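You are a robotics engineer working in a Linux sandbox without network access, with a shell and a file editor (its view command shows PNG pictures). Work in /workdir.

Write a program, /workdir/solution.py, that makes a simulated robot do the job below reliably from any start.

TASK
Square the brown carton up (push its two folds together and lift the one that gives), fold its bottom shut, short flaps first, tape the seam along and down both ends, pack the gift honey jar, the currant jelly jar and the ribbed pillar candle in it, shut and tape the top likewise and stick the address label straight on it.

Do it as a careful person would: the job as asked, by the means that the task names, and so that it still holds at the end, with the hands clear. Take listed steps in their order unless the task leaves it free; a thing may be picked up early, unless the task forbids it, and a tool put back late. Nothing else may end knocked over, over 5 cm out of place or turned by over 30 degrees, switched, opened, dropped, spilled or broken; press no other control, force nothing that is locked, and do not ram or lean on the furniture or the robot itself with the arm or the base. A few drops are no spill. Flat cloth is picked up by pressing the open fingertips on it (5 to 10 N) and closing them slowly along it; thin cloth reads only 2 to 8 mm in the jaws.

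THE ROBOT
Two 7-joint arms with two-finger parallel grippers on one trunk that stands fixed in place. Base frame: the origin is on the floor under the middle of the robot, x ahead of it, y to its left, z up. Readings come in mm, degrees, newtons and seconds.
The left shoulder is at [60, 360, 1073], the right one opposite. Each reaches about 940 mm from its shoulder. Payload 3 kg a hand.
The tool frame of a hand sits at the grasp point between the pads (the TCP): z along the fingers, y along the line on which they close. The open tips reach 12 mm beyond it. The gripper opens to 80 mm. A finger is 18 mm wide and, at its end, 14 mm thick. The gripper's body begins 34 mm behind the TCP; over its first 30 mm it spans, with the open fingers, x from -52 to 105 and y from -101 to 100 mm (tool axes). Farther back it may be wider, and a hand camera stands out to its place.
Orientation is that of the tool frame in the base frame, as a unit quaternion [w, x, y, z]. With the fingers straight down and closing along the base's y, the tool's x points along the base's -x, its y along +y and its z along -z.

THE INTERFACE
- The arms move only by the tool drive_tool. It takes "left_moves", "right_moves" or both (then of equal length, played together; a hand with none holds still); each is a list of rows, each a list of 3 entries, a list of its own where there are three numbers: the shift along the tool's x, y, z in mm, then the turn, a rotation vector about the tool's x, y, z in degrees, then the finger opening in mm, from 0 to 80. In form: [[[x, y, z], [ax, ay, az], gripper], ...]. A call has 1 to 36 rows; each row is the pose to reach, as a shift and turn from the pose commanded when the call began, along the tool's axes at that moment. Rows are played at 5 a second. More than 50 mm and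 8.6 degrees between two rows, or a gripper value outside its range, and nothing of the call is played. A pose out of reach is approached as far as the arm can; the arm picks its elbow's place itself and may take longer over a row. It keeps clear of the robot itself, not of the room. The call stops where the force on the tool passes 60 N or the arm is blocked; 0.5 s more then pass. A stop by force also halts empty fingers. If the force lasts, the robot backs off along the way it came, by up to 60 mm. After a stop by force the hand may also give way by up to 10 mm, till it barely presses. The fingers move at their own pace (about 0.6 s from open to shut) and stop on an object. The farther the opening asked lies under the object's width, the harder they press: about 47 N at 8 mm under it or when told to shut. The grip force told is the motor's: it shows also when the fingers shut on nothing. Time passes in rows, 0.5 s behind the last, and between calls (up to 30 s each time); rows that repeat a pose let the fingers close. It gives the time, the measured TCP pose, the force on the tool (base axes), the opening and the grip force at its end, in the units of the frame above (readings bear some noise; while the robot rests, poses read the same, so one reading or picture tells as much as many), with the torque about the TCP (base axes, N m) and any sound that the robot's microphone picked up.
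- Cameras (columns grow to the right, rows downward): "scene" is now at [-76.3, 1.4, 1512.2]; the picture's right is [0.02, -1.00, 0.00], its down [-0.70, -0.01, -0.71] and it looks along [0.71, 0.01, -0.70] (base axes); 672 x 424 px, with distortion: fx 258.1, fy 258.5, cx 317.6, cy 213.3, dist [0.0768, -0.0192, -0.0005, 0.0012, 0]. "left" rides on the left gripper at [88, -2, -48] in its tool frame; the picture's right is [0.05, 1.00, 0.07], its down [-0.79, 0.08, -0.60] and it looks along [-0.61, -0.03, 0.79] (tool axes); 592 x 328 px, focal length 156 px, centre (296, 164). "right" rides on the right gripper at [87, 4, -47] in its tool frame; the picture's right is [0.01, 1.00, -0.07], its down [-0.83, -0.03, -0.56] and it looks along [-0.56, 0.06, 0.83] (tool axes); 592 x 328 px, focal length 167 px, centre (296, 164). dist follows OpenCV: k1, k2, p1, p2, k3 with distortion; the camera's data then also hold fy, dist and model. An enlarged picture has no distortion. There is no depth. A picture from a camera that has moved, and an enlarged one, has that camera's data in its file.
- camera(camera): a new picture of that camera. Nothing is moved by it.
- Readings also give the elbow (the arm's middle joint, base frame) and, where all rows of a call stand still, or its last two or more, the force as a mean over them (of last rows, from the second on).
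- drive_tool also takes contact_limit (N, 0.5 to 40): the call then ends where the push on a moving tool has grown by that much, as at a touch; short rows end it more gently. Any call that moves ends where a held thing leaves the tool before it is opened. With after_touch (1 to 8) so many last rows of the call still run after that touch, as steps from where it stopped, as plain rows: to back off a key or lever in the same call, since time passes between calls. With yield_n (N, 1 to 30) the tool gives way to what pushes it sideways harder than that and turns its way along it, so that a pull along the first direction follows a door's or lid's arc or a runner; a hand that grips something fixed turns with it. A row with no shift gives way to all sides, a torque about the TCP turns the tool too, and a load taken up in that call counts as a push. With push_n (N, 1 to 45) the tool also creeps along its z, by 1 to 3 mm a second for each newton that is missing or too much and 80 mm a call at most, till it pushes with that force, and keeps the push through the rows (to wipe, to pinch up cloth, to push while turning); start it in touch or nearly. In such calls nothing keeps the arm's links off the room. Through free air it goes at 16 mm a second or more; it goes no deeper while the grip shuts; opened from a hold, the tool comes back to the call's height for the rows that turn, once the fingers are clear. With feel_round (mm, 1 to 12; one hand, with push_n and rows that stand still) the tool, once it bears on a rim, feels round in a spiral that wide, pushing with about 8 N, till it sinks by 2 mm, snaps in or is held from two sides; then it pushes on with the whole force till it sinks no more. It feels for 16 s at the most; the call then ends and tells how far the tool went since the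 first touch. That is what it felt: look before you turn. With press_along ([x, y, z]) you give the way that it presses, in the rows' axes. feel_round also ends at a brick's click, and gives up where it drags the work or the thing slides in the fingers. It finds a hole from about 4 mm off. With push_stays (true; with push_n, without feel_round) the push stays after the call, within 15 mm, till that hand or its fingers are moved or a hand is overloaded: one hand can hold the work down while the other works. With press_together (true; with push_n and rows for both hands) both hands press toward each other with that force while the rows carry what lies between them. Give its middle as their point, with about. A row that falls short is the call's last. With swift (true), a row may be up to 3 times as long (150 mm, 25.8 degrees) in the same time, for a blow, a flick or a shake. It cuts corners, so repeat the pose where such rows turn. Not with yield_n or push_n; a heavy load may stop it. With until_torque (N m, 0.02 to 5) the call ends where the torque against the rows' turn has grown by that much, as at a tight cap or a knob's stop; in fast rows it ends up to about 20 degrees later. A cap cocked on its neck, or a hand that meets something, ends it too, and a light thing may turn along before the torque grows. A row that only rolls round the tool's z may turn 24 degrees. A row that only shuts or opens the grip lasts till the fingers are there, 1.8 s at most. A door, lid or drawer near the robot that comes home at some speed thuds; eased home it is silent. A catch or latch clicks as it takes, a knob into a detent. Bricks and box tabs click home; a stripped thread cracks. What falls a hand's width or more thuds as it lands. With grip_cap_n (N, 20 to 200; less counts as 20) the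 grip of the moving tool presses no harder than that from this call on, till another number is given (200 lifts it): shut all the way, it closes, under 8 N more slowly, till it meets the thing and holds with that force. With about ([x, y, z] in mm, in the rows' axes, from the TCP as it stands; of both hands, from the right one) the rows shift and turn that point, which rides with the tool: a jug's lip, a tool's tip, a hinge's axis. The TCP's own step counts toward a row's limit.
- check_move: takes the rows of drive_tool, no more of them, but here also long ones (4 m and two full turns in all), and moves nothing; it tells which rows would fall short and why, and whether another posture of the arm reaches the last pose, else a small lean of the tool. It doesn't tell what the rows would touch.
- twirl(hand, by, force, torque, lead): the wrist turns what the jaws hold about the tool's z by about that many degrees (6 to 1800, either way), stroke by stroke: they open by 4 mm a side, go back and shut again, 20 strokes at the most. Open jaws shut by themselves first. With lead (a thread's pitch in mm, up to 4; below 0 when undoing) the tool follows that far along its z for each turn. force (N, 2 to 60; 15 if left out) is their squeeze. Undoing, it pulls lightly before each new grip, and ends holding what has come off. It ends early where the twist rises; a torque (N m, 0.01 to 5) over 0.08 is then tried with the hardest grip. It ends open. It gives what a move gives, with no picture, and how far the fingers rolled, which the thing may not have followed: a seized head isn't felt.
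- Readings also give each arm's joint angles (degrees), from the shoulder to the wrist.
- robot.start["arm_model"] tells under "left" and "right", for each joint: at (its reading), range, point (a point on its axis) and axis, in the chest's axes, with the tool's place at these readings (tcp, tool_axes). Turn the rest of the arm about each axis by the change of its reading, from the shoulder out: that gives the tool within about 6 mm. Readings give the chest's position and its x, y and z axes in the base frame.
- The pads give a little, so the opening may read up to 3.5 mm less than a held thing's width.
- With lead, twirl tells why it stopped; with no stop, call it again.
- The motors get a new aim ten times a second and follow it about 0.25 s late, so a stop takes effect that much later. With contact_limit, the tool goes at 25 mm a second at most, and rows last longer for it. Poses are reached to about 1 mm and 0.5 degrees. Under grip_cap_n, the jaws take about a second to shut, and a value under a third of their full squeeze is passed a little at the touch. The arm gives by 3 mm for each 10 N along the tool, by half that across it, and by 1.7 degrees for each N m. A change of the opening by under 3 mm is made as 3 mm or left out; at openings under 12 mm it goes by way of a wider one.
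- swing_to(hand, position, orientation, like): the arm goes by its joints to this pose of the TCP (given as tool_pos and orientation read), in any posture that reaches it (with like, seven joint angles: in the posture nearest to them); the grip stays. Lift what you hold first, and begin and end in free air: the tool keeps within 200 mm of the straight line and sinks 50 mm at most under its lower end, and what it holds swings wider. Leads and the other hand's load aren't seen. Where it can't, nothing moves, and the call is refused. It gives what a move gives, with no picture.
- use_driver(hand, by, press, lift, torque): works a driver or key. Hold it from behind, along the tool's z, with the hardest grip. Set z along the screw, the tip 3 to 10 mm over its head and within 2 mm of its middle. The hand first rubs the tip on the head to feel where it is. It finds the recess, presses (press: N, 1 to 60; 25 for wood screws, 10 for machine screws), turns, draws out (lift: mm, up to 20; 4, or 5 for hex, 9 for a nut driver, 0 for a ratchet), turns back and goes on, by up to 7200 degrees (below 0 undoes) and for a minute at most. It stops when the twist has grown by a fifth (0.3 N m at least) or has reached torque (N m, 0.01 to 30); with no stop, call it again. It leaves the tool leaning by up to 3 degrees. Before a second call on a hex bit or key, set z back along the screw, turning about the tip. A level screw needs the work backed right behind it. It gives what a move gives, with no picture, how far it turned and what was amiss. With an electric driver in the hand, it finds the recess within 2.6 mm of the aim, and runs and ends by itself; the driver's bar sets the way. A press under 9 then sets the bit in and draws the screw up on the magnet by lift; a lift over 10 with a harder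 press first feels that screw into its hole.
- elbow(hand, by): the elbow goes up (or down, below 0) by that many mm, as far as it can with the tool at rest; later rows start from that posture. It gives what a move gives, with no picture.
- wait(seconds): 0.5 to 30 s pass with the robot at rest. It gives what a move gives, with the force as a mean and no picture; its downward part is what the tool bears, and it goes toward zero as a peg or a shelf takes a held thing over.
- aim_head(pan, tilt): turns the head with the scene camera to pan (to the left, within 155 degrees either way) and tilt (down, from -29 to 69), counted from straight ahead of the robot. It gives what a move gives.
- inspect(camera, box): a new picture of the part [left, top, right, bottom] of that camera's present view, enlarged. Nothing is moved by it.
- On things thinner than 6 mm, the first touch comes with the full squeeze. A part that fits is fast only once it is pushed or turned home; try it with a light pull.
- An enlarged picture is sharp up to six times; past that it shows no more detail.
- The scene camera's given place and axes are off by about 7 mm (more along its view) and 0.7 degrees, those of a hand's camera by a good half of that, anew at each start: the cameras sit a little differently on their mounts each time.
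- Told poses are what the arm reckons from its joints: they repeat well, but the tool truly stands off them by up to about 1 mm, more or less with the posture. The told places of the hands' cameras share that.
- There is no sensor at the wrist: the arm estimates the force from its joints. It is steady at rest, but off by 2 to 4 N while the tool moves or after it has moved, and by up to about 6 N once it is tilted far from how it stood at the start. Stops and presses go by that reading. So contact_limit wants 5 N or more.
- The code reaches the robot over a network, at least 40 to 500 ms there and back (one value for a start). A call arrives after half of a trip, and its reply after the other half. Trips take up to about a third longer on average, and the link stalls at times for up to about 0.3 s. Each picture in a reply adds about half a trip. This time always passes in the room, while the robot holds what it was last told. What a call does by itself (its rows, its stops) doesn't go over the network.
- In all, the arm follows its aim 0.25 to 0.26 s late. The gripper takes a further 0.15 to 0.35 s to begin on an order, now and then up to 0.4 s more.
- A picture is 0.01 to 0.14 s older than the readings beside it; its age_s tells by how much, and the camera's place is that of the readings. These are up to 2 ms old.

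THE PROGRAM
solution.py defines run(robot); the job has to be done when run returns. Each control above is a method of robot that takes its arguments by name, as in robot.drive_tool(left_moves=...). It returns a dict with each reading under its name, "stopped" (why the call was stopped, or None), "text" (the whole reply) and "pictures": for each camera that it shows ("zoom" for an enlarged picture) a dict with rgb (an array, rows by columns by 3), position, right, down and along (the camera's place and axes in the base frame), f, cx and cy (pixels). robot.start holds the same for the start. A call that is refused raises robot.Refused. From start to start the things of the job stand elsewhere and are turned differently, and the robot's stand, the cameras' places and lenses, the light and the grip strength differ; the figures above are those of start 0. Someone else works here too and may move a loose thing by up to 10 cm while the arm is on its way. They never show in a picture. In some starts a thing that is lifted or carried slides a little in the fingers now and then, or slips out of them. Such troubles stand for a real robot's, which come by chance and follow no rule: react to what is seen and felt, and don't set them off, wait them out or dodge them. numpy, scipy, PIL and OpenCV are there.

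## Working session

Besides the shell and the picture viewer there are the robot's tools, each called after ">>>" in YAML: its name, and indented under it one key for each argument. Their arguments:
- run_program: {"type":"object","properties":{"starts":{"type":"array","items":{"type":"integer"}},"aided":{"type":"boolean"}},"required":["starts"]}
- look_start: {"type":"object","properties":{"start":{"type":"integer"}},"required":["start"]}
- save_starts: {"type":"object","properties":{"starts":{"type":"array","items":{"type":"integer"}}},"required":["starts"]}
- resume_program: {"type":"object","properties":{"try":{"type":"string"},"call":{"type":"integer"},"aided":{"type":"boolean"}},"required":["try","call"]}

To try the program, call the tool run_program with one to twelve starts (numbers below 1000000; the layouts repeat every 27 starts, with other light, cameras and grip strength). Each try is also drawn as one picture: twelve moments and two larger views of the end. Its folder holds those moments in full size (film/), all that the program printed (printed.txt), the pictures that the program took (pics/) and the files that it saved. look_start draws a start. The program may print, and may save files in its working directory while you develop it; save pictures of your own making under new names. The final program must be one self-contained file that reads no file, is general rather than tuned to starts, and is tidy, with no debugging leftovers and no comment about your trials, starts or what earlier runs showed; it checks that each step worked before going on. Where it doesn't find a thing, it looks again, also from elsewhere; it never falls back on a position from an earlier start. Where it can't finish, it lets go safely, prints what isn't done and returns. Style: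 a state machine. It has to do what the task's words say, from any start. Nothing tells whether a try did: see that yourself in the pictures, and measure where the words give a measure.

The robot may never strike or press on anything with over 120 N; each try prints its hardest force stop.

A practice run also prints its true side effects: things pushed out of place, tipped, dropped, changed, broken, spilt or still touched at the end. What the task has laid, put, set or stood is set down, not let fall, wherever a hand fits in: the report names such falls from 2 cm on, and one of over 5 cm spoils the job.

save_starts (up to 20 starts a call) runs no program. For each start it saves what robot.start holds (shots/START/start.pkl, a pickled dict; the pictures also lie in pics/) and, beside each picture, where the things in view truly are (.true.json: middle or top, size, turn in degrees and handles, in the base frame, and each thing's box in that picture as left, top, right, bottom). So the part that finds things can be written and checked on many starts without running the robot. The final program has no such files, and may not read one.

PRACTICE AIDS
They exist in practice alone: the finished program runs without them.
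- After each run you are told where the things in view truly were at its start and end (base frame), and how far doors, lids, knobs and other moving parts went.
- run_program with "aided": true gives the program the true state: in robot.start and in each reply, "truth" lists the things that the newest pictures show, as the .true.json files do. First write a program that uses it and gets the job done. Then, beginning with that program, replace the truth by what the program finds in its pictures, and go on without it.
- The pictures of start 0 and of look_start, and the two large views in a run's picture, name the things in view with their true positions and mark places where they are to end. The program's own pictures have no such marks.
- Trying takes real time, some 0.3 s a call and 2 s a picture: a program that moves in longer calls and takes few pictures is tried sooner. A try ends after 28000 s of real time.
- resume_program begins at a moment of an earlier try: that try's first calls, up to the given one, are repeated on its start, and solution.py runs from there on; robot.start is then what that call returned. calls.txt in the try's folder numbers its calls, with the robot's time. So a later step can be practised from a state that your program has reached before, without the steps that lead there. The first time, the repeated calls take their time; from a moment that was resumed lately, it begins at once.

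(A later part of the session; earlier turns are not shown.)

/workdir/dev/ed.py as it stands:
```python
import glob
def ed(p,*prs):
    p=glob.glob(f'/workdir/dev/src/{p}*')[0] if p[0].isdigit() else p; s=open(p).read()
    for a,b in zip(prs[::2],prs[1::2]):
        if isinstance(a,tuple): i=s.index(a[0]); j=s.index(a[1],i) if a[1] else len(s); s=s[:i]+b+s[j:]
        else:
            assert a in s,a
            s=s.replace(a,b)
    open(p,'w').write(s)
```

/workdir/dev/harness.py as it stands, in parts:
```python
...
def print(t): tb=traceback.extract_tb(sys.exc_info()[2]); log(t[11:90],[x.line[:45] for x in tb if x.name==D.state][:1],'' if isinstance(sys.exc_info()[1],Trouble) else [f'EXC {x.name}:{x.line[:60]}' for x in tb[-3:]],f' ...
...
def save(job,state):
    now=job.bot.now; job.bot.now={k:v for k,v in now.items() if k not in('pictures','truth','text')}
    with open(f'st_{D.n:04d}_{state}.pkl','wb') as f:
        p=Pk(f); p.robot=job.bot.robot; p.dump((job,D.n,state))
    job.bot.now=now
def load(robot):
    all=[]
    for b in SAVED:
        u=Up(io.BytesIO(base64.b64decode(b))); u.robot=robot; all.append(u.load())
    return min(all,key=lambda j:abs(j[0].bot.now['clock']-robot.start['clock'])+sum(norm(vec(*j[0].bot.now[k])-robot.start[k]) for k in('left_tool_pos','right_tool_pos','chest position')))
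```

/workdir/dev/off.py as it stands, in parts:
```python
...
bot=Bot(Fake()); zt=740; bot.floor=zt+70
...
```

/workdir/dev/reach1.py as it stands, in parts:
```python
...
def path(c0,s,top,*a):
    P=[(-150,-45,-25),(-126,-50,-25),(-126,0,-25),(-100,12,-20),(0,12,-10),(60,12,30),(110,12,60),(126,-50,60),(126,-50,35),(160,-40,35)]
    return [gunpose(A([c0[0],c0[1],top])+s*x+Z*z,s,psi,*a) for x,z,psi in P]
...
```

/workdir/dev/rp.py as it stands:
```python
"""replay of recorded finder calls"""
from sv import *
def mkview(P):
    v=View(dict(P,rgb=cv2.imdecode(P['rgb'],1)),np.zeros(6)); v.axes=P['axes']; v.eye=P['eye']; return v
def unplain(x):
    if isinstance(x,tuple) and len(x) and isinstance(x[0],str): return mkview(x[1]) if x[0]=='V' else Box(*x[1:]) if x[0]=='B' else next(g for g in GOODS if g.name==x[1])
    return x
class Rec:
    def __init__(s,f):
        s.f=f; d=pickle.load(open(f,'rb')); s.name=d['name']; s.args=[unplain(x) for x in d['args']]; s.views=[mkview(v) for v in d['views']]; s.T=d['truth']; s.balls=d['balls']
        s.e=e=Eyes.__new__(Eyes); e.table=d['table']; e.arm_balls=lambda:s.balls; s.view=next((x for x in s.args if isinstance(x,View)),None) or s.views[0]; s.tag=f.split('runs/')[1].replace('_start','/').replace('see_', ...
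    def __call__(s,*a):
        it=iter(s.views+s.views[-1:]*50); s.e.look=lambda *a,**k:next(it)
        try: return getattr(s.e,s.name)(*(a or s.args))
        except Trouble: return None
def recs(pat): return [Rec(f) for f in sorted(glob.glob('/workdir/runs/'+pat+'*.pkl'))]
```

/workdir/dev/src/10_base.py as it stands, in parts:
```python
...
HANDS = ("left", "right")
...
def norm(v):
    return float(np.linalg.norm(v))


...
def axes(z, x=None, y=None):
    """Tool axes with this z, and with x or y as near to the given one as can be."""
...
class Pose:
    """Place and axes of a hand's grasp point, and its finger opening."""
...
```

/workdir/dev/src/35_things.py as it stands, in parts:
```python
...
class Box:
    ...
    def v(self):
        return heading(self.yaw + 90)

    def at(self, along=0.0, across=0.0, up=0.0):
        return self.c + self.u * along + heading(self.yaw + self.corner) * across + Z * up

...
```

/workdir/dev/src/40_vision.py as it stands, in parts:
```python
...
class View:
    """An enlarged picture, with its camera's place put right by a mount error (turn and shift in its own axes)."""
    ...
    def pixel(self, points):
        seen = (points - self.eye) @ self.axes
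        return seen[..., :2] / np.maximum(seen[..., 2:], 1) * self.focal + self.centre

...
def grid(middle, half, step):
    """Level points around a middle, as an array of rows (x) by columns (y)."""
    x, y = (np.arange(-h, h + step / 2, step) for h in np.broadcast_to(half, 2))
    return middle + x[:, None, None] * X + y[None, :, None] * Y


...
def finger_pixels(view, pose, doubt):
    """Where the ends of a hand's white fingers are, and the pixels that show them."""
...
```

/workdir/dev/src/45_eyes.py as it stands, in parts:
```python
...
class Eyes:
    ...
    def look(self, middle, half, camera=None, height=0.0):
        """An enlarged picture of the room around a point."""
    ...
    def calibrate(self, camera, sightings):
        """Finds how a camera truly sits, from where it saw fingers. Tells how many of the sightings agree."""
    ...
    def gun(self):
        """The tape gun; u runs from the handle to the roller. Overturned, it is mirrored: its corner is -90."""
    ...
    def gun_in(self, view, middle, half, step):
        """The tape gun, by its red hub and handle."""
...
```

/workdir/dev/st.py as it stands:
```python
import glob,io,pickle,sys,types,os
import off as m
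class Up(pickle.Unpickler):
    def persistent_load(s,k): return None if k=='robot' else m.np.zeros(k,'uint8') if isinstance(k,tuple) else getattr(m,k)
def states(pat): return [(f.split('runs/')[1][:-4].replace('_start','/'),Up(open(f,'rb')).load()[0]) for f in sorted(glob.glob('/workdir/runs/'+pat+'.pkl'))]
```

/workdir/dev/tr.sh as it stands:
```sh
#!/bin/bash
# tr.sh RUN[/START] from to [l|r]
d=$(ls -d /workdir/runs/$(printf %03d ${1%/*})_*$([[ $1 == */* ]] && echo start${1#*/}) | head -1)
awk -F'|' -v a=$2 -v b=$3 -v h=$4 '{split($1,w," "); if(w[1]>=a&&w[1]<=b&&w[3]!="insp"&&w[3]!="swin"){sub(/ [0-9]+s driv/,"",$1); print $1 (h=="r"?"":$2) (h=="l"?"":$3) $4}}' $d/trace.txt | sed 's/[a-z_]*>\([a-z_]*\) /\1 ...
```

```bash
cd /workdir/dev; cat > /tmp/a.py <<'E'
import sys; sys.path.insert(0,'/workdir/dev')
from rp import *
for r in recs('108_start180/see_01[34]*gun')+recs('108_start180/see_003*gun'):
    g=r(); print(r.tag,g.c,g.yaw,{k:v for k,v in r.T.get('red tape gun',{}).items() if k in('centre','yaw')}, r.e.table)
E
python /tmp/a.py; cd ../runs/108_start180; head -5 log.txt; grep -n 'inspect' calls.txt | sed -n '28,40p' | cut -c1-120; ls pics/*.png | sed -n '30,48p' | xargs -n1 basename | tr '\n' ' '
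```

```text
108/180/0139_gun_ [ 785.4 -457.   738.8] 48.73672020025063 {'centre': [784.0, -457.0, 768.0], 'yaw': 49.0} 738.8
108/180/0147_gun_ [ 785.3 -456.8  738.8] 49.33887380164396 {'centre': [784.0, -457.0, 768.0], 'yaw': 49.0} 738.8
108/180/0031_gun_ [ 785.4 -456.8  738.8] 48.957577480812226 {} 738.8
=prepare@0
   cal scene 12 12 -0.1,-0.1,0.1,6.5,1.0,2.2
   cal left 2 2 -0.1,-0.7,-1.5,-3.8,4.4,3.4
   cal right 2 2 0.3,0.3,0.3,2.6,-15.3,-3.6
=feel_table@16
137:137 316.3 s inspect
138:138 316.9 s inspect
139:139 317.2 s inspect
143:143 324.9 s inspect
146:146 329.1 s inspect
147:147 329.4 s inspect
150:150 334.7 s inspect
153:153 338.9 s inspect
154:154 339.2 s inspect
157:157 344.7 s inspect
160:160 348.9 s inspect
161:161 349.2 s inspect
164:164 354.5 s inspect
170_zoom.png 171_zoom.png 172_zoom.png 173_zoom.png 177_zoom.png 180_zoom.png 181_zoom.png 185_zoom.png 188_zoom.png 189_zoom.png 192_zoom.png 195_zoom.png 196_zoom.png 200_zoom.png 203_zoom.png 204_zoom.png 207_zoom.png 210_zoom.png 211_zoom.png 
```

```bash
cd /workdir/dev; sed -n '1,/    def flat_carton/p' src/45_eyes.py; grep -h 'cal [lr]' ../runs/{090,094,104,108}_*/log.txt | awk '{print $3,$5}' | tr '\n' ' '; cd ../runs/108_start180; ls pics/*.png | sed -n '4,14p' | xargs -n1 basename | tr '\n' ' '; cd /workdir/dev; python mont.py -c 3 -w 500 ../runs/108_start180/pics/{014,015,177}_zoom.png
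```

```text
# ---------------------------------------------------------------- finding things

BENCH, BENCH_HALF = vec(720, -170, 0), (270, 720)
TABLE_TOP = 32.0
MOUNT_DOUBT = vec(0.7, 0.7, 0.7, 6, 6, 9)
LOOKOUTS = {"left": vec(520, 150, 400), "right": vec(520, -330, 400)}


class Eyes:
    """Finds the things of the job. Each finder raises Trouble where it does not see its thing."""

    def __init__(self, bot):
        self.bot = bot
        self.camera = "scene"
        self.lenses = dict(bot.now["pictures"])
        self.mounts = {camera: np.zeros(6) for camera in self.lenses}
        self.held_at = {hand: bot.pose(hand) for hand in HANDS}
        self.table = 750.0
        self.fit = 0.0

    def look(self, middle, half, camera=None, height=0.0):
        """An enlarged picture of the room around a point."""
        camera = camera or self.camera
        corners = middle + np.array(list(product((-1, 1), repeat=3))) * (*np.broadcast_to(half, 2), height)
        if camera in HANDS:
            now, then = self.bot.pose(camera), self.held_at[camera]
            corners = then.p + (corners - now.p) @ now.R @ then.R.T
        lens = View(self.lenses[camera], self.mounts[camera])
        pixels = np.clip(lens.pixel(corners), 0, lens.size)
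        extent = lens.size * np.clip(((np.ptp(pixels, axis=0) + 8) / lens.size).max(), 1 / 6, 1)
        low = np.clip((pixels.min(0) + pixels.max(0) - extent) / 2, 0, lens.size - extent)
        reply = self.bot.call("inspect", camera=camera, box=[int(edge) for edge in (*low, *(low + extent))])
        return View(reply["pictures"]["zoom"], self.mounts[camera])

    def seek(self, hand, finder, *arguments):
        """Runs a finder with the head camera and, where that fails, with the camera of a hand held over the table."""
        with suppress(Trouble):
            return finder(*arguments)
        self.bot.go(hand, replace(PARKED[hand], p=LOOKOUTS[hand] + Z * self.table), hold=2)
        self.camera = hand
        try:
            return finder(*arguments)
        finally:
            self.camera = "scene"
            self.bot.go(hand, PARKED[hand])

    def overview(self):
        return self.look(BENCH + Z * self.table, BENCH_HALF)

    def sight_fingers(self, camera, hand):
        pose = self.bot.pose(hand)
        view = self.look(pose.p, 100 if camera == "scene" else (12, 55), camera, 15)
        return [(view.picture, *seen) for seen in finger_pixels(view, pose, 45 if camera == "scene" else 14)]

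    def calibrate(self, camera, sightings):
        """Finds how a camera truly sits, from where it saw fingers. Tells how many of the sightings agree."""
        def misses(mount):
            views = [View(picture, mount) for picture, _, _ in sightings]
            return np.reshape([(view.pixel(point) - pixel) * norm(point - view.eye) / view.focal
                               for view, (_, point, pixel) in zip(views, sightings)], (-1, 2))

        def faults(mount, trust):
            return np.r_[(misses(mount) * trust[:, None]).ravel() / 0.6, mount / MOUNT_DOUBT]

        mount = np.zeros(6)
        for leeway in (40, 20, 10, 5, 3, 3):
            trust = 1 / (1 + (misses(mount) ** 2).sum(1) / leeway ** 2)
            mount = least_squares(faults, mount, args=[trust]).x
        self.mounts[camera] = mount
        return int((trust > 0.5).sum())

    def arm_balls(self):
        return np.vstack([self.bot.arms[hand].balls(self.bot.joints(hand)) for hand in HANDS])

    def flat_carton(self):
1 -0.1,-0.1,0.1,-2.8,4.9,-0.2 1 0.1,0.0,0.0,-0.3,-3.2,3.1 1 0.1,0.1,-0.0,4.1,-1.3,6.6 1 0.1,0.1,0.0,1.6,-3.0,5.6 2 0.0,0.1,0.2,0.8,1.6,5.3 2 -0.0,0.1,0.2,-0.7,2.9,4.3 2 0.0,-0.2,-0.2,-3.0,-0.2,2.2 2 0.0,0.0,0.2,-1.8,0.2,2.9 2 -0.0,-0.0,0.1,-2.4,0.2,-3.4 2 0.0,0.1,0.2,-1.4,-1.5,0.5 1 0.0,-0.1,0.0,-4.3,-0.3,6.9 1 0.1,-0.1,0.0,-2.3,-1.8,5.1 2 -0.0,-0.6,-1.7,-1.7,0.1,3.8 2 0.0,0.5,1.3,-3.8,-0.5,3.9 2 -0.0,-0.1,0.0,-4.8,0.2,-1.3 2 0.0,0.1,-0.0,3.5,-1.3,3.1 2 -0.0,0.7,1.2,6.5,-2.0,0.6 2 0.1,0.1,0.6,-5.2,-2.9,1.0 1 -0.0,0.1,-0.0,3.0,1.3,4.1 1 0.1,0.0,0.0,0.7,-2.4,3.1 1 0.0,0.0,-0.0,1.0,0.1,1.3 2 -0.1,-0.1,-0.3,1.2,5.3,2.8 2 -0.1,-0.2,-0.4,-1.5,2.5,0.3 2 0.1,0.1,0.3,-1.2,-3.9,-5.8 1 0.1,-0.0,-0.0,-0.3,-2.3,2.6 1 0.1,0.0,-0.1,2.0,-3.5,1.4 2 -0.0,-0.1,-0.3,0.3,-0.3,-2.6 2 0.0,-0.1,0.1,-4.6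,-0.0,4.7 1 0.0,-0.1,0.0,-3.4,-1.1,5.1 2 -0.1,0.2,0.5,-0.6,3.0,4.9 2 0.1,-0.2,-0.1,-4.5,-2.5,2.3 2 -0.0,-0.2,-0.1,-5.3,0.3,3.0 2 0.0,-0.0,0.2,-2.5,-0.7,1.3 1 0.0,-0.1,0.0,-3.5,-0.9,6.4 2 0.0,-0.2,-0.4,-1.8,1.7,5.7 2 -0.1,0.1,-0.1,3.3,3.7,4.0 2 0.0,0.1,0.0,1.9,0.7,4.1 2 -0.1,0.3,0.2,5.4,3.0,-1.3 1 0.1,0.1,-0.0,2.9,-1.7,6.9 2 0.1,-0.0,0.2,-2.5,-2.9,1.9 2 0.1,-0.3,-0.3,-5.2,-5.5,0.4 2 -0.0,-0.3,-0.5,-2.3,0.0,1.0 2 -0.0,-0.1,-0.2,0.4,1.4,1.4 2 -0.1,-0.2,-0.5,-1.1,1.4,-1.5 2 -0.1,-0.1,0.1,-4.5,3.6,-0.1 2 -0.1,-0.1,0.1,-4.2,3.1,-2.4 2 -0.0,0.2,0.5,-0.6,1.9,2.4 1 -0.0,-0.1,0.1,-3.7,2.0,3.5 1 -0.0,0.0,-0.0,0.3,0.3,0.1 1 0.0,-0.0,0.0,-0.6,-1.3,0.7 2 -0.0,-0.1,0.1,-3.3,2.1,3.9 2 -0.1,-0.1,-0.5,2.3,2.1,-2.4 2 0.0,0.1,0.2,1.3,-1.5,2.3 2 0.1,-0.1,-0.0,-1.5,-3.1,5.4 2 -0.1,-0.2,-0.3,-0.8,2.1,-0.2 2 0.0,-0.6,-1.3,-0.8,1.7,4.8 2 -0.0,0.0,-0.0,0.5,0.5,2.3 2 -0.1,-0.1,-0.2,-0.3,2.2,-6.7 2 0.1,0.0,0.0,1.1,-3.4,1.6 1 0.1,-0.0,0.0,-2.1,-3.4,0.8 2 -0.0,-0.2,-0.4,0.4,-0.2,-3.0 1 -0.1,-0.0,0.1,-2.1,5.7,-1.1 2 0.0,-0.3,-0.6,-4.4,-2.9,1.9 2 0.0,-0.2,-0.2,-2.7,-0.7,-3.8 2 -0.0,-0.0,0.0,-0.7,2.1,5.2 2 -0.0,-0.2,-0.0,-4.6,2.7,3.7 2 -0.1,-0.1,-0.6,3.1,4.5,0.4 1 0.0,-0.1,0.0,-1.7,-0.3,2.9 1 0.0,0.1,-0.0,4.0,0.4,6.3 1 -0.0,-0.1,0.1,-3.7,1.3,4.6 2 -0.1,-0.0,-0.1,-0.3,5.5,3.7 2 0.0,-0.1,-0.2,0.2,-2.5,-4.2 2 -0.0,-0.4,-0.8,-2.3,2.2,3.5 2 -0.0,-0.1,0.1,-4.3,2.8,4.2 1 0.0,0.1,-0.0,3.6,0.6,5.5 1 -0.0,-0.1,0.1,-3.8,1.3,4.7 2 -0.0,0.1,0.2,-0.7,1.8,4.2 2 0.1,-0.0,-0.2,1.3,-3.4,-2.2 2 -0.0,-0.2,-0.5,1.0,0.9,3.4 2 -0.0,-0.0,0.1,-3.2,1.3,5.4 1 -0.0,0.1,-0.0,3.0,1.5,3.7 2 0.0,0.7,1.6,-1.5,1.1,3.3 2 0.0,-0.2,-0.3,-1.9,-0.5,2.7 2 0.0,-0.1,-0.2,-1.3,-0.3,2.7 2 0.0,0.0,-0.0,0.1,-0.0,0.7 2 0.0,0.3,0.4,3.9,-1.6,-0.3 2 -0.0,0.1,-0.0,2.1,0.3,0.9 2 0.0,-0.1,-0.2,-1.4,0.3,4.0 2 0.3,0.2,0.8,-7.6,-9.9,-2.7 2 -0.0,0.0,0.3,-3.6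,2.5,-2.1 2 -0.0,-0.1,-0.2,-0.4,1.9,2.2 2 0.0,0.0,-0.1,1.2,-0.1,4.6 2 0.1,0.6,1.5,2.4,4.1,3.8 2 -0.0,-0.0,0.0,-0.7,0.9,1.5 2 -0.1,-0.7,-1.5,-3.8,4.4,3.4 2 0.3,0.3,0.3,2.6,-15.3,-3.6 004_zoom.png 005_zoom.png 008_zoom.png 009_zoom.png 012_zoom.png 013_zoom.png 014_zoom.png 015_zoom.png 020_zoom.png 031_zoom.png 032_zoom.png /workdir/runs/108_start178 (1500, 277) ['014_zoom.png', '015_zoom.png', '177_zoom.png']
```

View /tmp/m.png

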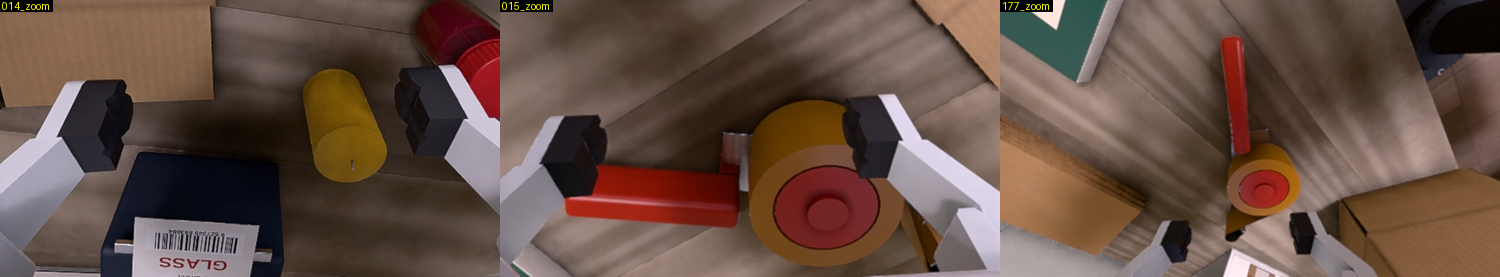

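```bash
cd /workdir/dev; sed -n '/^def finger_pixels/,/^def /p' src/40_vision.py; sed -n '/^class View/,/    def onto/p' src/40_vision.py; cat sv.py | head -20; cat > /tmp/a.py <<'E'
import sys; sys.path.insert(0,'/workdir/dev')
from rp import *
out=[]
for d in sorted(glob.glob('/workdir/runs/10[48]_*')):
    es=[]
    for r in recs(d.split('/')[-1]+'/see_*good_near'):
        good=r.args[0]
        t=[t for k,t in r.T.items() if good.name in k]
        if r.args[2]!=125 or not t: continue
        a=r(); v=r.views[0]; P=v.picture; v.axes=np.array([P['right'],P['down'],P['along']]) if np.allclose(v.axes[0],P['right'],atol=.1) else np.array([P['right'],P['down'],P['along']]).T; v.eye=np.array(P['position']); b=r()
        if a is not None and b is not None: es.append([norm((x-t[0]['centre'])[:2]) for x in(a,b)])
    if es: print(d[-12:],np.max(es,0).round(1),end='; '); out+=es
print(np.mean(out,0))
E
python /tmp/a.py
```

```text
def finger_pixels(view, pose, doubt):
    """Where the ends of a hand's white fingers are, and the pixels that show them."""
    def marks(side, spots):
        return np.array([pose.p + pose.R @ vec(FINGER_HALF_WIDTH, side * (pose.gap / 2 + y), z) for y, z in spots])

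    heights = (-4, -1, 2, 5, 8)
    pairs = [((10.2, z), (7.6, z)) for z in heights] + [((12.6, z), (15.4, z)) for z in heights]
    pairs += [((y, 9.2), (y, 12.2)) for y in (10.4, 11, 11.6, 12.2)]

    def match(side, shifts):
        inner, outer = (view.at_pixels(view.pixel(marks(side, spots)) + shifts[:, None]).min(-1)
                        for spots in zip(*pairs))
        return np.tanh(0.6 * (inner - outer)).mean(1)

    scale = view.focal / ((pose.p - view.eye) @ view.axes[:, 2])
    shifts = grid(np.zeros(3), doubt, doubt / 45).reshape(-1, 3)[:, :2] * scale
    common = shifts[np.argmax(sum(ndimage.maximum_filter(match(side, shifts).reshape(91, 91), 5) for side in (1, -1)))]
    shifts = common + grid(np.zeros(3), 5, 0.2).reshape(-1, 3)[:, :2] * scale
    sightings = []
    for side in (1, -1):
        score, end = match(side, shifts), marks(side, [(11.4, 6)])[0]
        if score.max() > 0.25:
            sightings.append((end, view.pixel(end) + shifts[score.argmax()]))
    return sightings


def round_tops(view, places, radius, coloured, least):
class View:
    """An enlarged picture, with its camera's place put right by a mount error (turn and shift in its own axes)."""

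    def __init__(self, picture, mount):
        told = np.column_stack([picture["right"], picture["down"], picture["along"]])
        self.picture, self.size = picture, vec(*picture["rgb"].shape[1::-1])
        self.axes = told @ Rotation.from_rotvec(mount[:3], degrees=True).as_matrix()
        self.eye = vec(*picture["position"]) + told @ mount[3:]
        self.focal, self.centre = picture["f"], vec(picture["cx"] - 0.5, picture["cy"] - 0.5)

    @cached_property
    def logs(self):
        """Logarithms of the colours: their differences do not depend on the light."""
        return np.log(cv2.GaussianBlur(np.float32(self.picture["rgb"]), (0, 0), 0.7) + 10)

    @cached_property
    def edges(self):
        """For each of twelve directions of a line, how near each pixel lies to an edge that runs that way."""
        def slope(angle):
            return np.linalg.norm(right * cos(angle) + down * sin(angle), axis=2, keepdims=True)

        down, right = np.gradient(cv2.GaussianBlur(self.logs, (0, 0), 0.8), axis=(0, 1))
        edges = [contrast(np.maximum(slope(angle + 90) - 3 * slope(angle), 0), 0, 0.03) for angle in range(0, 180, 15)]
        return ndimage.gaussian_filter(ndimage.maximum_filter(ndimage.uniform_filter(edges, (1, 3, 3)), (1, 5, 5)),
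                                       (0, 1.5, 1.5))

    def pixel(self, points):
        seen = (points - self.eye) @ self.axes
        return seen[..., :2] / np.maximum(seen[..., 2:], 1) * self.focal + self.centre

    def shows(self, points):
        pixels = self.pixel(points)
        return ((pixels > 1) & (pixels < self.size - 2)).all(-1)

    def at_pixels(self, pixels):
        where, planes = [pixels[..., 1], pixels[..., 0]], np.moveaxis(self.logs, -1, 0)
        return np.stack([ndimage.map_coordinates(plane, where, order=1, mode="nearest") for plane in planes], -1)

    def colour(self, points):
        return self.at_pixels(self.pixel(points))

    def onto(self, points, height):
"""offline eyes on survey.pkl"""
from off import *
import off,os
class SBot:
    def __init__(s,f):
        s.S=S=pickle.load(open(f,'rb')); n=int(f.split('start')[-1].split('/')[0]); s.n=n; s.T=S['truth']
        s.now={'pictures':{k:S['scene'] for k in('scene','left','right')}}; s.arms=bot.arms; s.mode=None
    def joints(s,h): return vec(-15,-34,0,117,0,97,-15)
    def pose(s,h):
        e=s.S['hands'][(*HANDS,'t').index(h)]; s.last=e[4]; return Pose(e[1],e[2],e[3])
    def call(s,name,camera,box):
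        if s.mode=='hand': return {'pictures':{'zoom':s.last}}
        P=s.S['scene']; k=672/(box[2]-box[0]); Q=dict(P,f=P['f']*k,cx=(P['cx']-box[0])*k,cy=(P['cy']-box[1])*k); out=np.zeros((424,672,3),np.uint8)
        for t in [P]+s.S['tiles']:
            r=Q['f']/t['f']; M=np.array([[r,0,Q['cx']-.5-r*(t['cx']-.5)],[0,r,Q['cy']-.5-r*(t['cy']-.5)]]); im=cv2.GaussianBlur(t['rgb'],(0,0),.45/r) if r<.8 else t['rgb']
            cv2.warpAffine(im,M,(672,424),out,borderMode=cv2.BORDER_TRANSPARENT)
        Q['rgb']=out; s.pic=Q; return {'pictures':{'zoom':Q}}
def eyes_of(f):
    b=SBot(f); e=Eyes(b); b.mode='hand'; b.agree=e.calibrate('scene',sum((e.sight_fingers('scene',h) for h in(*HANDS,'t')),[])); b.mode=None; e.table=b.S['hands'][2][1][2]-12-13.2; return b,e
FILES=sorted(glob.glob('/workdir/runs/*/survey.pkl'),key=lambda f:int(f.split('start')[-1].split('/')[0])%27)
104_start108 [7.  6.7]; 104_start109 [2.6 6.6]; 104_start113 [2.  9.1]; 104_start114 [5.  4.1]; 104_start115 [2. 6.]; 104_start117 [5.9 7.5]; 104_start121 [3.9 9.1]; 104_start125 [2.1 8.3]; 104_start127 [2.6 7.6]; 104_start137 [4.2 2.9]; 104_start139 [2.2 9. ]; 108_start126 [2.6 5.5]; 108_start137 [3.9 3.7]; 108_start165 [1.7 2.3]; 108_start170 [5.2 4.6]; 108_start171 [9.2 8. ]; 108_start172 [2.  2.7]; 108_start173 [2.  4.5]; 108_start174 [0.5 2.2]; 108_start176 [13.4 14.1]; 108_start177 [3.5 2.6]; 108_start178 [4.5 1.7]; [2.4 4.1]
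```

```bash
cd /workdir/dev; cat > tcal.py <<'E'
import sys,json; sys.path.insert(0,'/workdir/dev')
from off import *
from st import states
from PIL import Image
import os
def pic(d,n):
    P=json.load(open(f'{d}/pics/{n}_zoom.json')); P={k:np.array(v) if isinstance(v,list) else v for k,v in P.items()}; P['rgb']=np.array(Image.open(f'{d}/pics/{n}_zoom.png').convert('RGB')); return P
for d in sorted(glob.glob('/workdir/runs/'+sys.argv[1])):
    j=states(d.split('/')[-1]+'/st_0000*')[0][1]; e=j.eyes; s=d[-12:]
    for h,n in zip(HANDS,('014','015')):
        P=pic(d,n); L=e.lenses[h]; A=lambda p:np.column_stack([p['right'],p['down'],p['along']]); R=A(P)@A(L).T; t=e.held_at[h]
        pose=Pose(P['position']+R@(t.p-L['position']),R@t.R,80); v=View(P,np.zeros(6))
        for doubt in (14,8):
            si=[(P,*x) for x in finger_pixels(v,pose,doubt)]; e.calibrate(h,si); s+=f' {len(si)} {e.mounts[h][3:]}'
            if len(sys.argv)>2:
                for _,p,px in si: cv2.circle(P['rgb'],tuple(int(x) for x in px),3,(255,0,0) if doubt>10 else (0,255,0),-1); cv2.circle(P['rgb'],tuple(int(x) for x in v.pixel(p)),2,(0,0,255),-1)
                Image.fromarray(P['rgb']).save(f'/tmp/c_{d[-3:]}{h}.png')
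    print(s)
E
python tcal.py '108_start1[78][80]' 1; python mont.py -c 2 -w 592 /tmp/c_178left.png /tmp/c_180right.png /tmp/c_170left.png /tmp/c_170right.png
```

```text
/workdir/runs/108_start178 (592, 328) ['c_170left.png']Traceback (most recent call last):
  File "/workdir/dev/tcal.py", line 11, in <module>
    P=pic(d,n); L=e.lenses[h]; A=lambda p:np.column_stack([p['right'],p['down'],p['along']]); R=A(P)@A(L).T; t=e.held_at[h]
  File "/workdir/dev/tcal.py", line 7, in pic
    P=json.load(open(f'{d}/pics/{n}_zoom.json')); P={k:np.array(v) if isinstance(v,list) else v for k,v in P.items()}; P['rgb']=np.array(Image.open(f'{d}/pics/{n}_zoom.png').convert('RGB')); return P
                ~~~~^^^^^^^^^^^^^^^^^^^^^^^^^^^
FileNotFoundError: [Errno 2] No such file or directory: '/workdir/runs/108_start170/pics/015_zoom.json'
```

View /tmp/m.png

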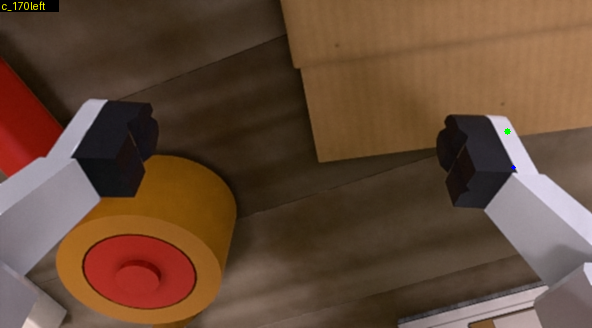

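```bash
cd /workdir/dev; sed -i "s/zip(HANDS,('014','015'))/zip(HANDS,[f[-12:-9] for f in sorted(glob.glob(d+'\/pics\/0[01]*zoom.png')) if Image.open(f).size[0]==592])/" tcal.py; python tcal.py '108_start1[78][80]' 1; python mont.py -c 2 -w 592 /tmp/c_178left.png /tmp/c_180right.png /tmp/c_170left.png /tmp/c_170right.png
```

```text
108_start170 2 [2. 0. 2.] 2 [1. 0. 3.] 2 [-3.  1.  6.] 2 [-3.  1.  6.]
108_start178 1 [3. 1. 3.] 1 [3. 1. 3.] 2 [-1.  1.  1.] 2 [-1.  1.  1.]
108_start180 2 [-2.  4.  6.] 2 [-2.  4.  6.] 2 [ 3.  2. -6.] 2 [ 3.  2. -6.]
/workdir/runs/108_start178 (1184, 656) ['c_178left.png', 'c_180right.png', 'c_170left.png', 'c_170right.png']
```

View /tmp/m.png

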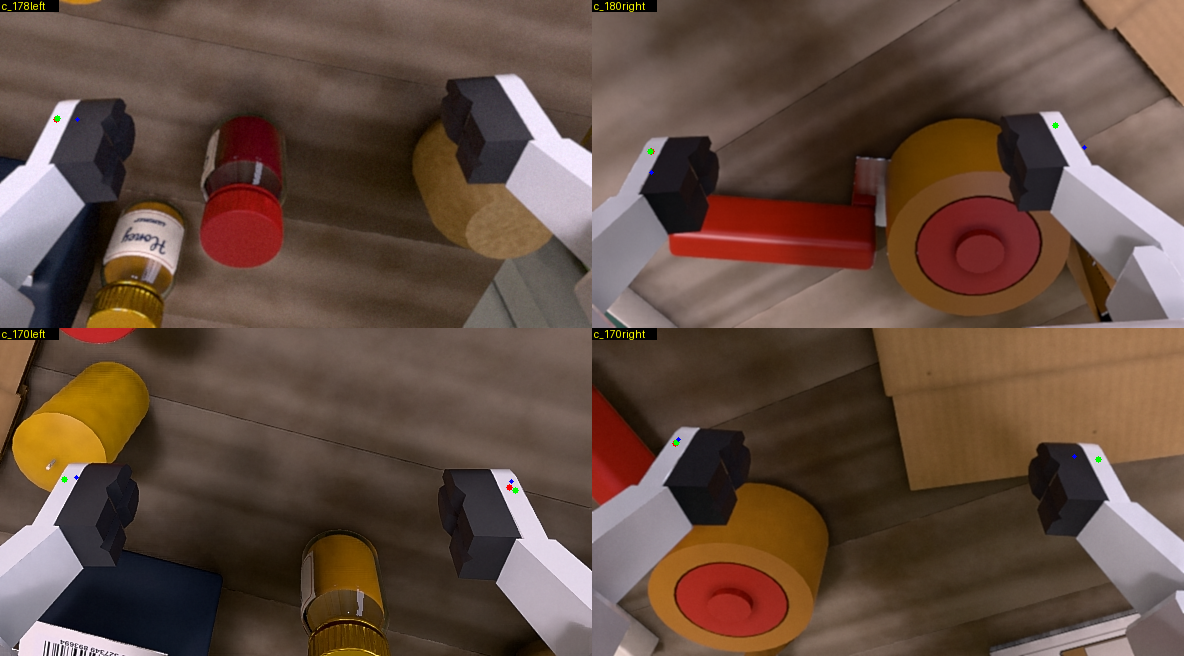

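```bash
cd /workdir/dev; grep -n 'grid(np.zeros(3), 5, 0.2)\|45 if camera == "scene" else 14\|gun_doubt' src/*.py; cat > e1.py <<'E'
from ed import ed
ed('40','shifts = common + grid(np.zeros(3), 5, 0.2).reshape(-1, 3)[:, :2] * scale','shifts = common + grid(np.zeros(3), min(5, doubt / 3), 0.2).reshape(-1, 3)[:, :2] * scale')
ed('45','45 if camera == "scene" else 14','45 if camera == "scene" else 8')
ed('60',
'''        now = eyes.gun_in(eyes.look(gun.at(-35, 0, 40), 200, "right"), gun.c, 280, 1)
        if norm(now.c - gun.c) > 12:
''','''        if self.has_moved(gun.c, eyes.gun_in(eyes.look(gun.at(-35, 0, 40), 200, "right"), gun.c, 280, 1).c, 12):
''',
'''        if norm(self.goods[good] - was) > 14:
''','''        if self.has_moved(was, self.goods[good], 14):
''',
'''    def see(self, *likely):''','''    def has_moved(self, was, now, leeway):
        """Whether a hand's camera finds a thing off its place. The same offset twice is one between the cameras."""
        before, self.offset = self.offset, now - was
        return norm(self.offset) > leeway and (norm(self.offset - before) > 5 or norm(self.offset) > 2 * leeway)

    def see(self, *likely):''',
'''        self.goods = {}
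''','''        self.goods, self.offset = {}, np.zeros(3)
''')
E
python e1.py; sed -i 's/for doubt in (14,8)/for doubt in (8,)/' tcal.py; python tcal.py '10[48]_*' | tr '\n' ';'; echo; ./tr.sh 108/165 300 318 | cut -c1-175; sed -n '/^31[0-3] /p' ../runs/108_start165/joints.txt; grep -A3 'check_tape@\|find_side_up' ../runs/108_start165/log.txt | cut -c1-120 | head; ls ../runs/108_start165/film
```

```text
src/40_vision.py:122:    shifts = common + grid(np.zeros(3), 5, 0.2).reshape(-1, 3)[:, :2] * scale
src/45_eyes.py:55:        return [(view.picture, *seen) for seen in finger_pixels(view, pose, 45 if camera == "scene" else 14)]
104_start108 1 [0. 0. 0.] 1 [-0. -1.  1.];104_start109 2 [-3.  2.  3.] 2 [ 2.  2. -2.];104_start113 2 [ 2. -1.  2.] 2 [-2. -4.  4.];104_start114 2 [-1.  2. -0.] 1 [-2. -1.  3.];104_start115 2 [1. 1. 3.] 2 [-0.  2. -4.];104_start117 2 [ 1. -4.  1.] 1 [-2. -4.  1.];104_start121 2 [ 1.  0. -3.] 1 [-2.  5. -1.];104_start125 2 [-4. -3.  2.] 2 [-3. -1. -3.];104_start126 1 [-3.  1.  2.] 2 [-5.  3.  4.];104_start127 2 [3. 5. 0.] 1 [-2. -1.  3.];104_start137 1 [-1. -2.  3.] 2 [-2.  3.  2.];104_start139 2 [-0.  5.  3.] 2 [ 0. -3. -5.];108_start126 1 [-3.  1.  3.] 2 [-5.  3.  4.];108_start137 1 [-1. -2.  3.] 2 [-2.  3.  2.];108_start165 2 [-0.  1.  4.] 2 [ 2. -4. -2.];108_start170 2 [2. 0. 2.] 2 [-3.  2.  4.];108_start171 1 [3. 1. 4.] 2 [-3.  2.  3.];108_start172 2 [-2. -1.  3.] 2 [-2. -0.  3.];108_start173 2 [-0. -0.  1.] 2 [ 4. -2. -0.];108_start174 2 [2. 0. 1.] 2 [-2.  1.  4.];108_start176 2 [-1. -4.  4.] 2 [-4.  3. -2.];108_start177 2 [-0.  2.  2.] 2 [1. 0. 4.];108_start178 1 [3. 1. 3.] 2 [-1.  1.  1.];108_start180 2 [-3.  4.  4.] 2 [ 3.  2. -4.];
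301 turn_over>swing l 608,169,1069 F-1,0,-1 T-0.1,0.1,0.1 g49.6/0 r* 400,-450,1300 F-1,0,-2 T0.1,0,-0.1 g31.8/0 
303 turn_over approach l* 676,-72,939 F0,-1,0 T0.1,0.1,0 g49.6/0 r* 579,-5,781 F-2,-3,0 T-0.1,0.2,0.8 g31.8/0 
304 poke_in brace l* 676,-72,934 F-1,-1,3 T0,0.3,-0.1 g50/0 r 579,-5,781 F-2,-3,0 T-0.1,0.2,0.8 g31.8/0 
305 turn_over>poke_in>bear l* 676,-72,933 F-4,1,14 T0.1,0.4,-0.1 g50/0 r 579,-5,781 F-2,-3,0 T-0.1,0.2,0.7 g31.8/0 
306 turn_over>poke_in>bear l* 676,-72,933 F-7,2,24 T0.2,0.5,-0.1 g50/0 r 578,-5,782 F-2,-3,0 T-0.1,0.2,0.8 g31.8/0 
307 turn_over>poke_in>bear l* 676,-72,933 F-8,3,27 T0.2,0.6,-0.1 g50/0 r 578,-5,782 F-2,-3,0 T-0.1,0.2,0.8 g31.8/0 
308 turn_over>gives_way reach l 676,-71,933 F-7,4,27 T0.2,0.5,-0.1 g50/0 r* 603,-16,782 F-10,1,4 T-0.4,0.2,0.4 g31.8/0 
309 jaws l 677,-71,933 F-6,4,27 T0.2,0.4,-0.2 g50/0 r* 604,-20,780 F-10,-6,0 T-0.5,0.2,0.6 g3.3/28 
310 turn_over clear l* 709,134,1063 F0,-2,-1 T0,-0.1,-0.1 g49.6/0 r 608,-19,781 F-2,-3,-1 T-0.3,-0.1,0.6 g3.0/28 
311 turn_over roll l 709,134,1064 F0,-1,0 T0.1,0.1,-0.2 g49.6/0 r* 550,-261,944 F-2,-2,-1 T-0.2,0.2,0.5 g3.0/27 
312 turn_over roll l 709,134,1064 F0,-1,0 T0.1,0.1,-0.2 g49.6/0 r* 556,-248,956 F-2,-3,0 T-0.3,0.3,0.8 g3.0/27 
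313 turn_over set down l 709,134,1064 F-1,-3,0 T0.3,-0.1,-0.1 g49.6/0 r* 529,-239,904 F-1,-3,-1 T-0.2,0.1,0.8 g3.0/28 stops so far: 1, the hardest at 70 N stopped in row 11 (r
314 629s wait goes_well l 709,134,1064 F-1,-2,0 T0.3,-0.1,-0.1 g49.6/0 r 528,-239,904 F-2,-2,0 T-0.2,0.2,0.7 g3.0/28 
315 back_off>put_back l 709,134,1064 F-1,-1,-1 T0,-0.1,-0.1 g49.6/0 r* 580,-64,843 F-2,-4,-2 T0.2,0.1,0.8 g3.0/28 stops so far: 1, the hardest at 70 N
316 back_off>put_back l 709,134,1064 F-1,-1,-1 T0,-0.1,0 g49.6/0 r* 604,-21,806 F-3,-3,-2 T0.1,-0.2,0.8 g3.0/27 stops so far: 1, the hardest at 70 N
317 640s wait back_off>put_back l 709,134,1064 F-1,-1,-1 T0,-0.1,0 g49.6/0 r 604,-21,806 F-3,-3,-2 T0.1,-0.1,0.8 g3.0/28 
318 oes_well>put_back>touch l 709,134,1064 F-2,-1,0 T0,-0.2,0 g49.6/0 r* 604,-20,798 F0,-3,-1 T0,-0.4,0.6 g3.0/28 stops so far: 1, the hardest at 70 N TOUCH
310 -8,32,27,80,14,76,-104 | 27,51,22,107,-110,80,-30 | 608,-19,781
311 -8,32,27,80,14,76,-104 | 24,7,1,155,-137,74,-167 | 550,-261,944
312 -8,32,27,80,14,76,-104 | 25,7,1,154,-138,76,-192 | 556,-248,956
313 -8,32,27,80,14,76,-104 | 29,17,3,155,-135,87,-186 | 529,-239,904
=check_tape@289
   upri 664,-140,-26,88 [nan,nan,nan,nan] tilt 90 e 1,1,0,1 [90,90,92,95] fit 0.44
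=turn_over@299
 [313] turn_over:12 r 529,-239,904 F-1,-3,-1 g3 STOP  row 11 (right hand): the force on the tool passed its limit at 70 
--
=find_side_up@325
   upri 680,-152,-28,92 [nan,nan,nan,nan] tilt 90 e -8,1,0,-4 [10,-4,-3,2] fit 0.34
   upri 680,-152,-28,88 [nan,nan,nan,nan] tilt 90 e 1,-0,0,1 [90,90,93,94] fit 0.46
=turn_over@328
--
00_0s.png
01_48s.png
02_71s.png
03_112s.png
04_146s.png
05_209s.png
06_262s.png
07_364s.png
08_454s.png
09_622s.png
10_739s.png
11_805s.png
```

```bash
cd /workdir/dev; cat src/20_arm.py; for d in ../runs/10[48]_*; do n=$(grep 'turn_over set down' $d/trace.txt | head -1 | cut -d' ' -f1); [ -n "$n" ] && echo "${d##*start} $(grep "^$n " $d/joints.txt | cut -d'|' -f2,3)"; done; python -c "
from off import *
A=bot.arms['right']; print(A.low,A.high)"; grep '^313 ' ../runs/108_start165/trace.txt | cut -d'|' -f4
```

```text
# ---------------------------------------------------------------- arm postures

HAND_BALLS = np.array([[0, 0, -238, 52], [0, 0, -185, 50], [0, 0, -130, 48], [0, -68, -115, 26], [0, -72, -65, 32],
                       [0, -25, -65, 34], [0, 25, -65, 34], [0, 72, -65, 32], [93, 0, -66, 24],
                       [50, 0, -90, 15], [0, 0, -15, 25]], float)
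FOREARM_BALLS = np.array([[-310, 0, 60], [-235, 0, 60], [-180, 50, 50], [-125, 85, 32], [-65, 90, 34],
                          [0, 72, 60], [0, 0, 55]], float)
TRUNK_BALLS = np.array([[-40, 0, 800, 190], [-40, 0, 950, 190], [-40, 0, 1100, 190],
                        [-60, 0, 1300, 110], [-76, 0, 1480, 130]], float)
LIMB, LIMB_AND_WRIST = slice(0, 9), slice(0, 11)
AMPLE = 22


def clearance(a, b):
    """The least distance between two sets of balls (x, y, z, radius)."""
    apart = np.linalg.norm(a[..., :, None, :3] - b[..., None, :, :3], axis=-1)
    return (apart - a[..., :, None, 3] - b[..., None, :, 3]).min((-1, -2))


class Arm:
    """Kinematics of one arm, for many postures (rows of joint angles) at once."""

    def __init__(self, model, chest, chest_axes):
        to_base = np.array(chest_axes, float)
        self.at = np.array(model["at"], float)
        self.low, self.high = np.array(model["range"], float).T
        self.points = np.array(model["point"]) @ to_base + chest
        self.axes = np.array([unit(a) for a in model["axis"]]) @ to_base
        self.tcp = np.array(model["tcp"]) @ to_base + chest
        tool = np.array(model["tool_axes"]) @ to_base
        self.tool = axes(tool[2], x=tool[0])
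        self.skew = np.array([np.cross(np.eye(3), a) for a in self.axes])

    def forward(self, q):
        a = np.radians(q - self.at)[..., None, None]
        joints = np.eye(3) + np.sin(a) * self.skew + (1 - np.cos(a)) * (self.skew @ self.skew)
        R, t = np.broadcast_to(np.eye(3), (len(q), 3, 3)), np.zeros((len(q), 3))
        points, pins = [], []
        for i in range(7):
            points.append(R @ self.points[i] + t)
            pins.append(R @ self.axes[i])
            R = R @ joints[:, i]
            t = points[-1] - R @ self.points[i]
        return R @ self.tcp + t, R @ self.tool, np.stack(points, 1), np.stack(pins, 1)

    def solve(self, q, pose, rounds=3):
        """Goes to a pose by the least joint motion, as the robot's own control does."""
        for _ in range(rounds):
            p, R, points, pins = self.forward(q)
            twist = Rotation.from_matrix(pose.R @ R.transpose(0, 2, 1)).as_rotvec()
            miss = np.c_[pose.p - p, 300 * twist]
            J = np.concatenate([np.cross(pins, p[:, None] - points), 300 * pins], 2)
            normal = J.transpose(0, 2, 1) @ J + 100 * np.eye(6)
            step = np.degrees(J @ np.linalg.solve(normal, miss[..., None]))[..., 0]
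            step *= (20 / np.maximum(20, np.abs(step).max(1)))[:, None]
            q = np.clip(q + step, self.low, self.high)
        return q, np.linalg.norm(miss, axis=1)

    def postures(self, pose, near):
        """Many postures that reach a pose; the first comes from the posture near."""
        q = self.at + np.random.default_rng(0).normal(0, 1, (70, 7)) * [50, 35, 60, 25, 80, 35, 80]
        q, miss = self.solve(np.clip(np.vstack([near, q]), self.low + 5, self.high - 5), pose, 30)
        return q[miss < 1]

    def balls(self, q):
        """Balls that cover elbow, forearm and hand."""
        shape = q.shape[:-1]
        p, R, points, pins = self.forward(q.reshape(-1, 7))
        elbow, wrist = points[:, 3], points[:, 5]
        outward = pins[:, 4] * np.sign(((wrist - elbow) * pins[:, 4]).sum(1, keepdims=True))
        centres = [elbow + pins[:, 3] * aside for aside in (-50, 50)]
        centres += [wrist + outward * along + pins[:, 5] * aside for along, aside, _ in FOREARM_BALLS]
        centres += [p + R @ ball[:3] for ball in HAND_BALLS]
        radii = np.broadcast_to(np.r_[60, 60, FOREARM_BALLS[:, 2], HAND_BALLS[:, 3]], (len(p), len(centres)))
        return np.dstack([np.stack(centres, 1), radii]).reshape(*shape, -1, 4)

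    def follow(self, q, path, floor, laden=False):
        """Joint tracks along a path, and how far each stays from limits, trunk and table.

        A laden arm cannot swing out of a bad posture, so it also shuns the one in which its shoulder may flip over.
        """
        track, margin = [q], np.full(len(q), np.inf)
        for a, b in zip(path[:1] + path, path):
            count = a.steps_to(b, 35, 9)
            for i in range(1, count + 1):
                q, miss = self.solve(q, a.toward(b, i / count))
                spare = np.minimum(np.minimum(q - self.low, self.high - q).min(1), q[:, 3] - 28)
                if laden:
                    spare = np.minimum(spare, np.hypot(q[:, 1], np.abs(q[:, 2]) - 90) / 4)
                margin = np.minimum(margin, np.where(miss > 3, -miss, spare))
            track.append(q)
        track = np.stack(track[1:], 1)
        limb = self.balls(track)[:, :, LIMB]
        room = np.minimum(clearance(limb, TRUNK_BALLS), (limb[..., 2] - limb[..., 3]).min(2) - floor)
        return track, np.minimum(margin, room.min(1) / 2)
108  25,22,3,149,-138,85,-187 | 558,-243,883
109  21,21,8,152,-137,87,-186 | 538,-242,883
113  24,21,5,151,-137,86,-186 | 548,-243,887
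114  19,20,6,153,-142,88,-185 | 549,-272,886
115  18,20,11,153,-137,87,-188 | 537,-243,889
117  30,25,-2,147,-138,84,-184 | 568,-243,871
121  10,21,13,155,-144,90,-186 | 539,-283,878
125  28,24,-1,147,-138,85,-185 | 568,-243,877
127  27,24,1,149,-138,86,-185 | 559,-243,872
139  26,23,3,148,-136,85,-187 | 558,-233,880
126  39,23,-9,150,-135,83,-182 | 550,-244,879
137  25,19,4,153,-136,86,-186 | 538,-243,891
165  29,17,3,155,-135,87,-186 | 529,-239,904
170  25,20,4,151,-137,86,-186 | 549,-243,888
171  34,26,-6,146,-137,84,-183 | 569,-242,870
172  24,23,4,149,-138,86,-186 | 557,-243,880
173  31,24,-1,150,-136,86,-184 | 548,-242,870
176  22,23,2,153,-143,88,-183 | 547,-283,872
177  20,23,10,152,-138,90,-186 | 539,-242,876
[-164.  -99. -164.    6. -164.  -33. -209.] [164.  99. 164. 174. 164. 179. 119.]
 stops so far: 1, the hardest at 70 N stopped in row 11 (right hand): the force on the tool passed its limit at 70 N (the readings are from after the stop); the commanded pose is now the measured one STOP
```

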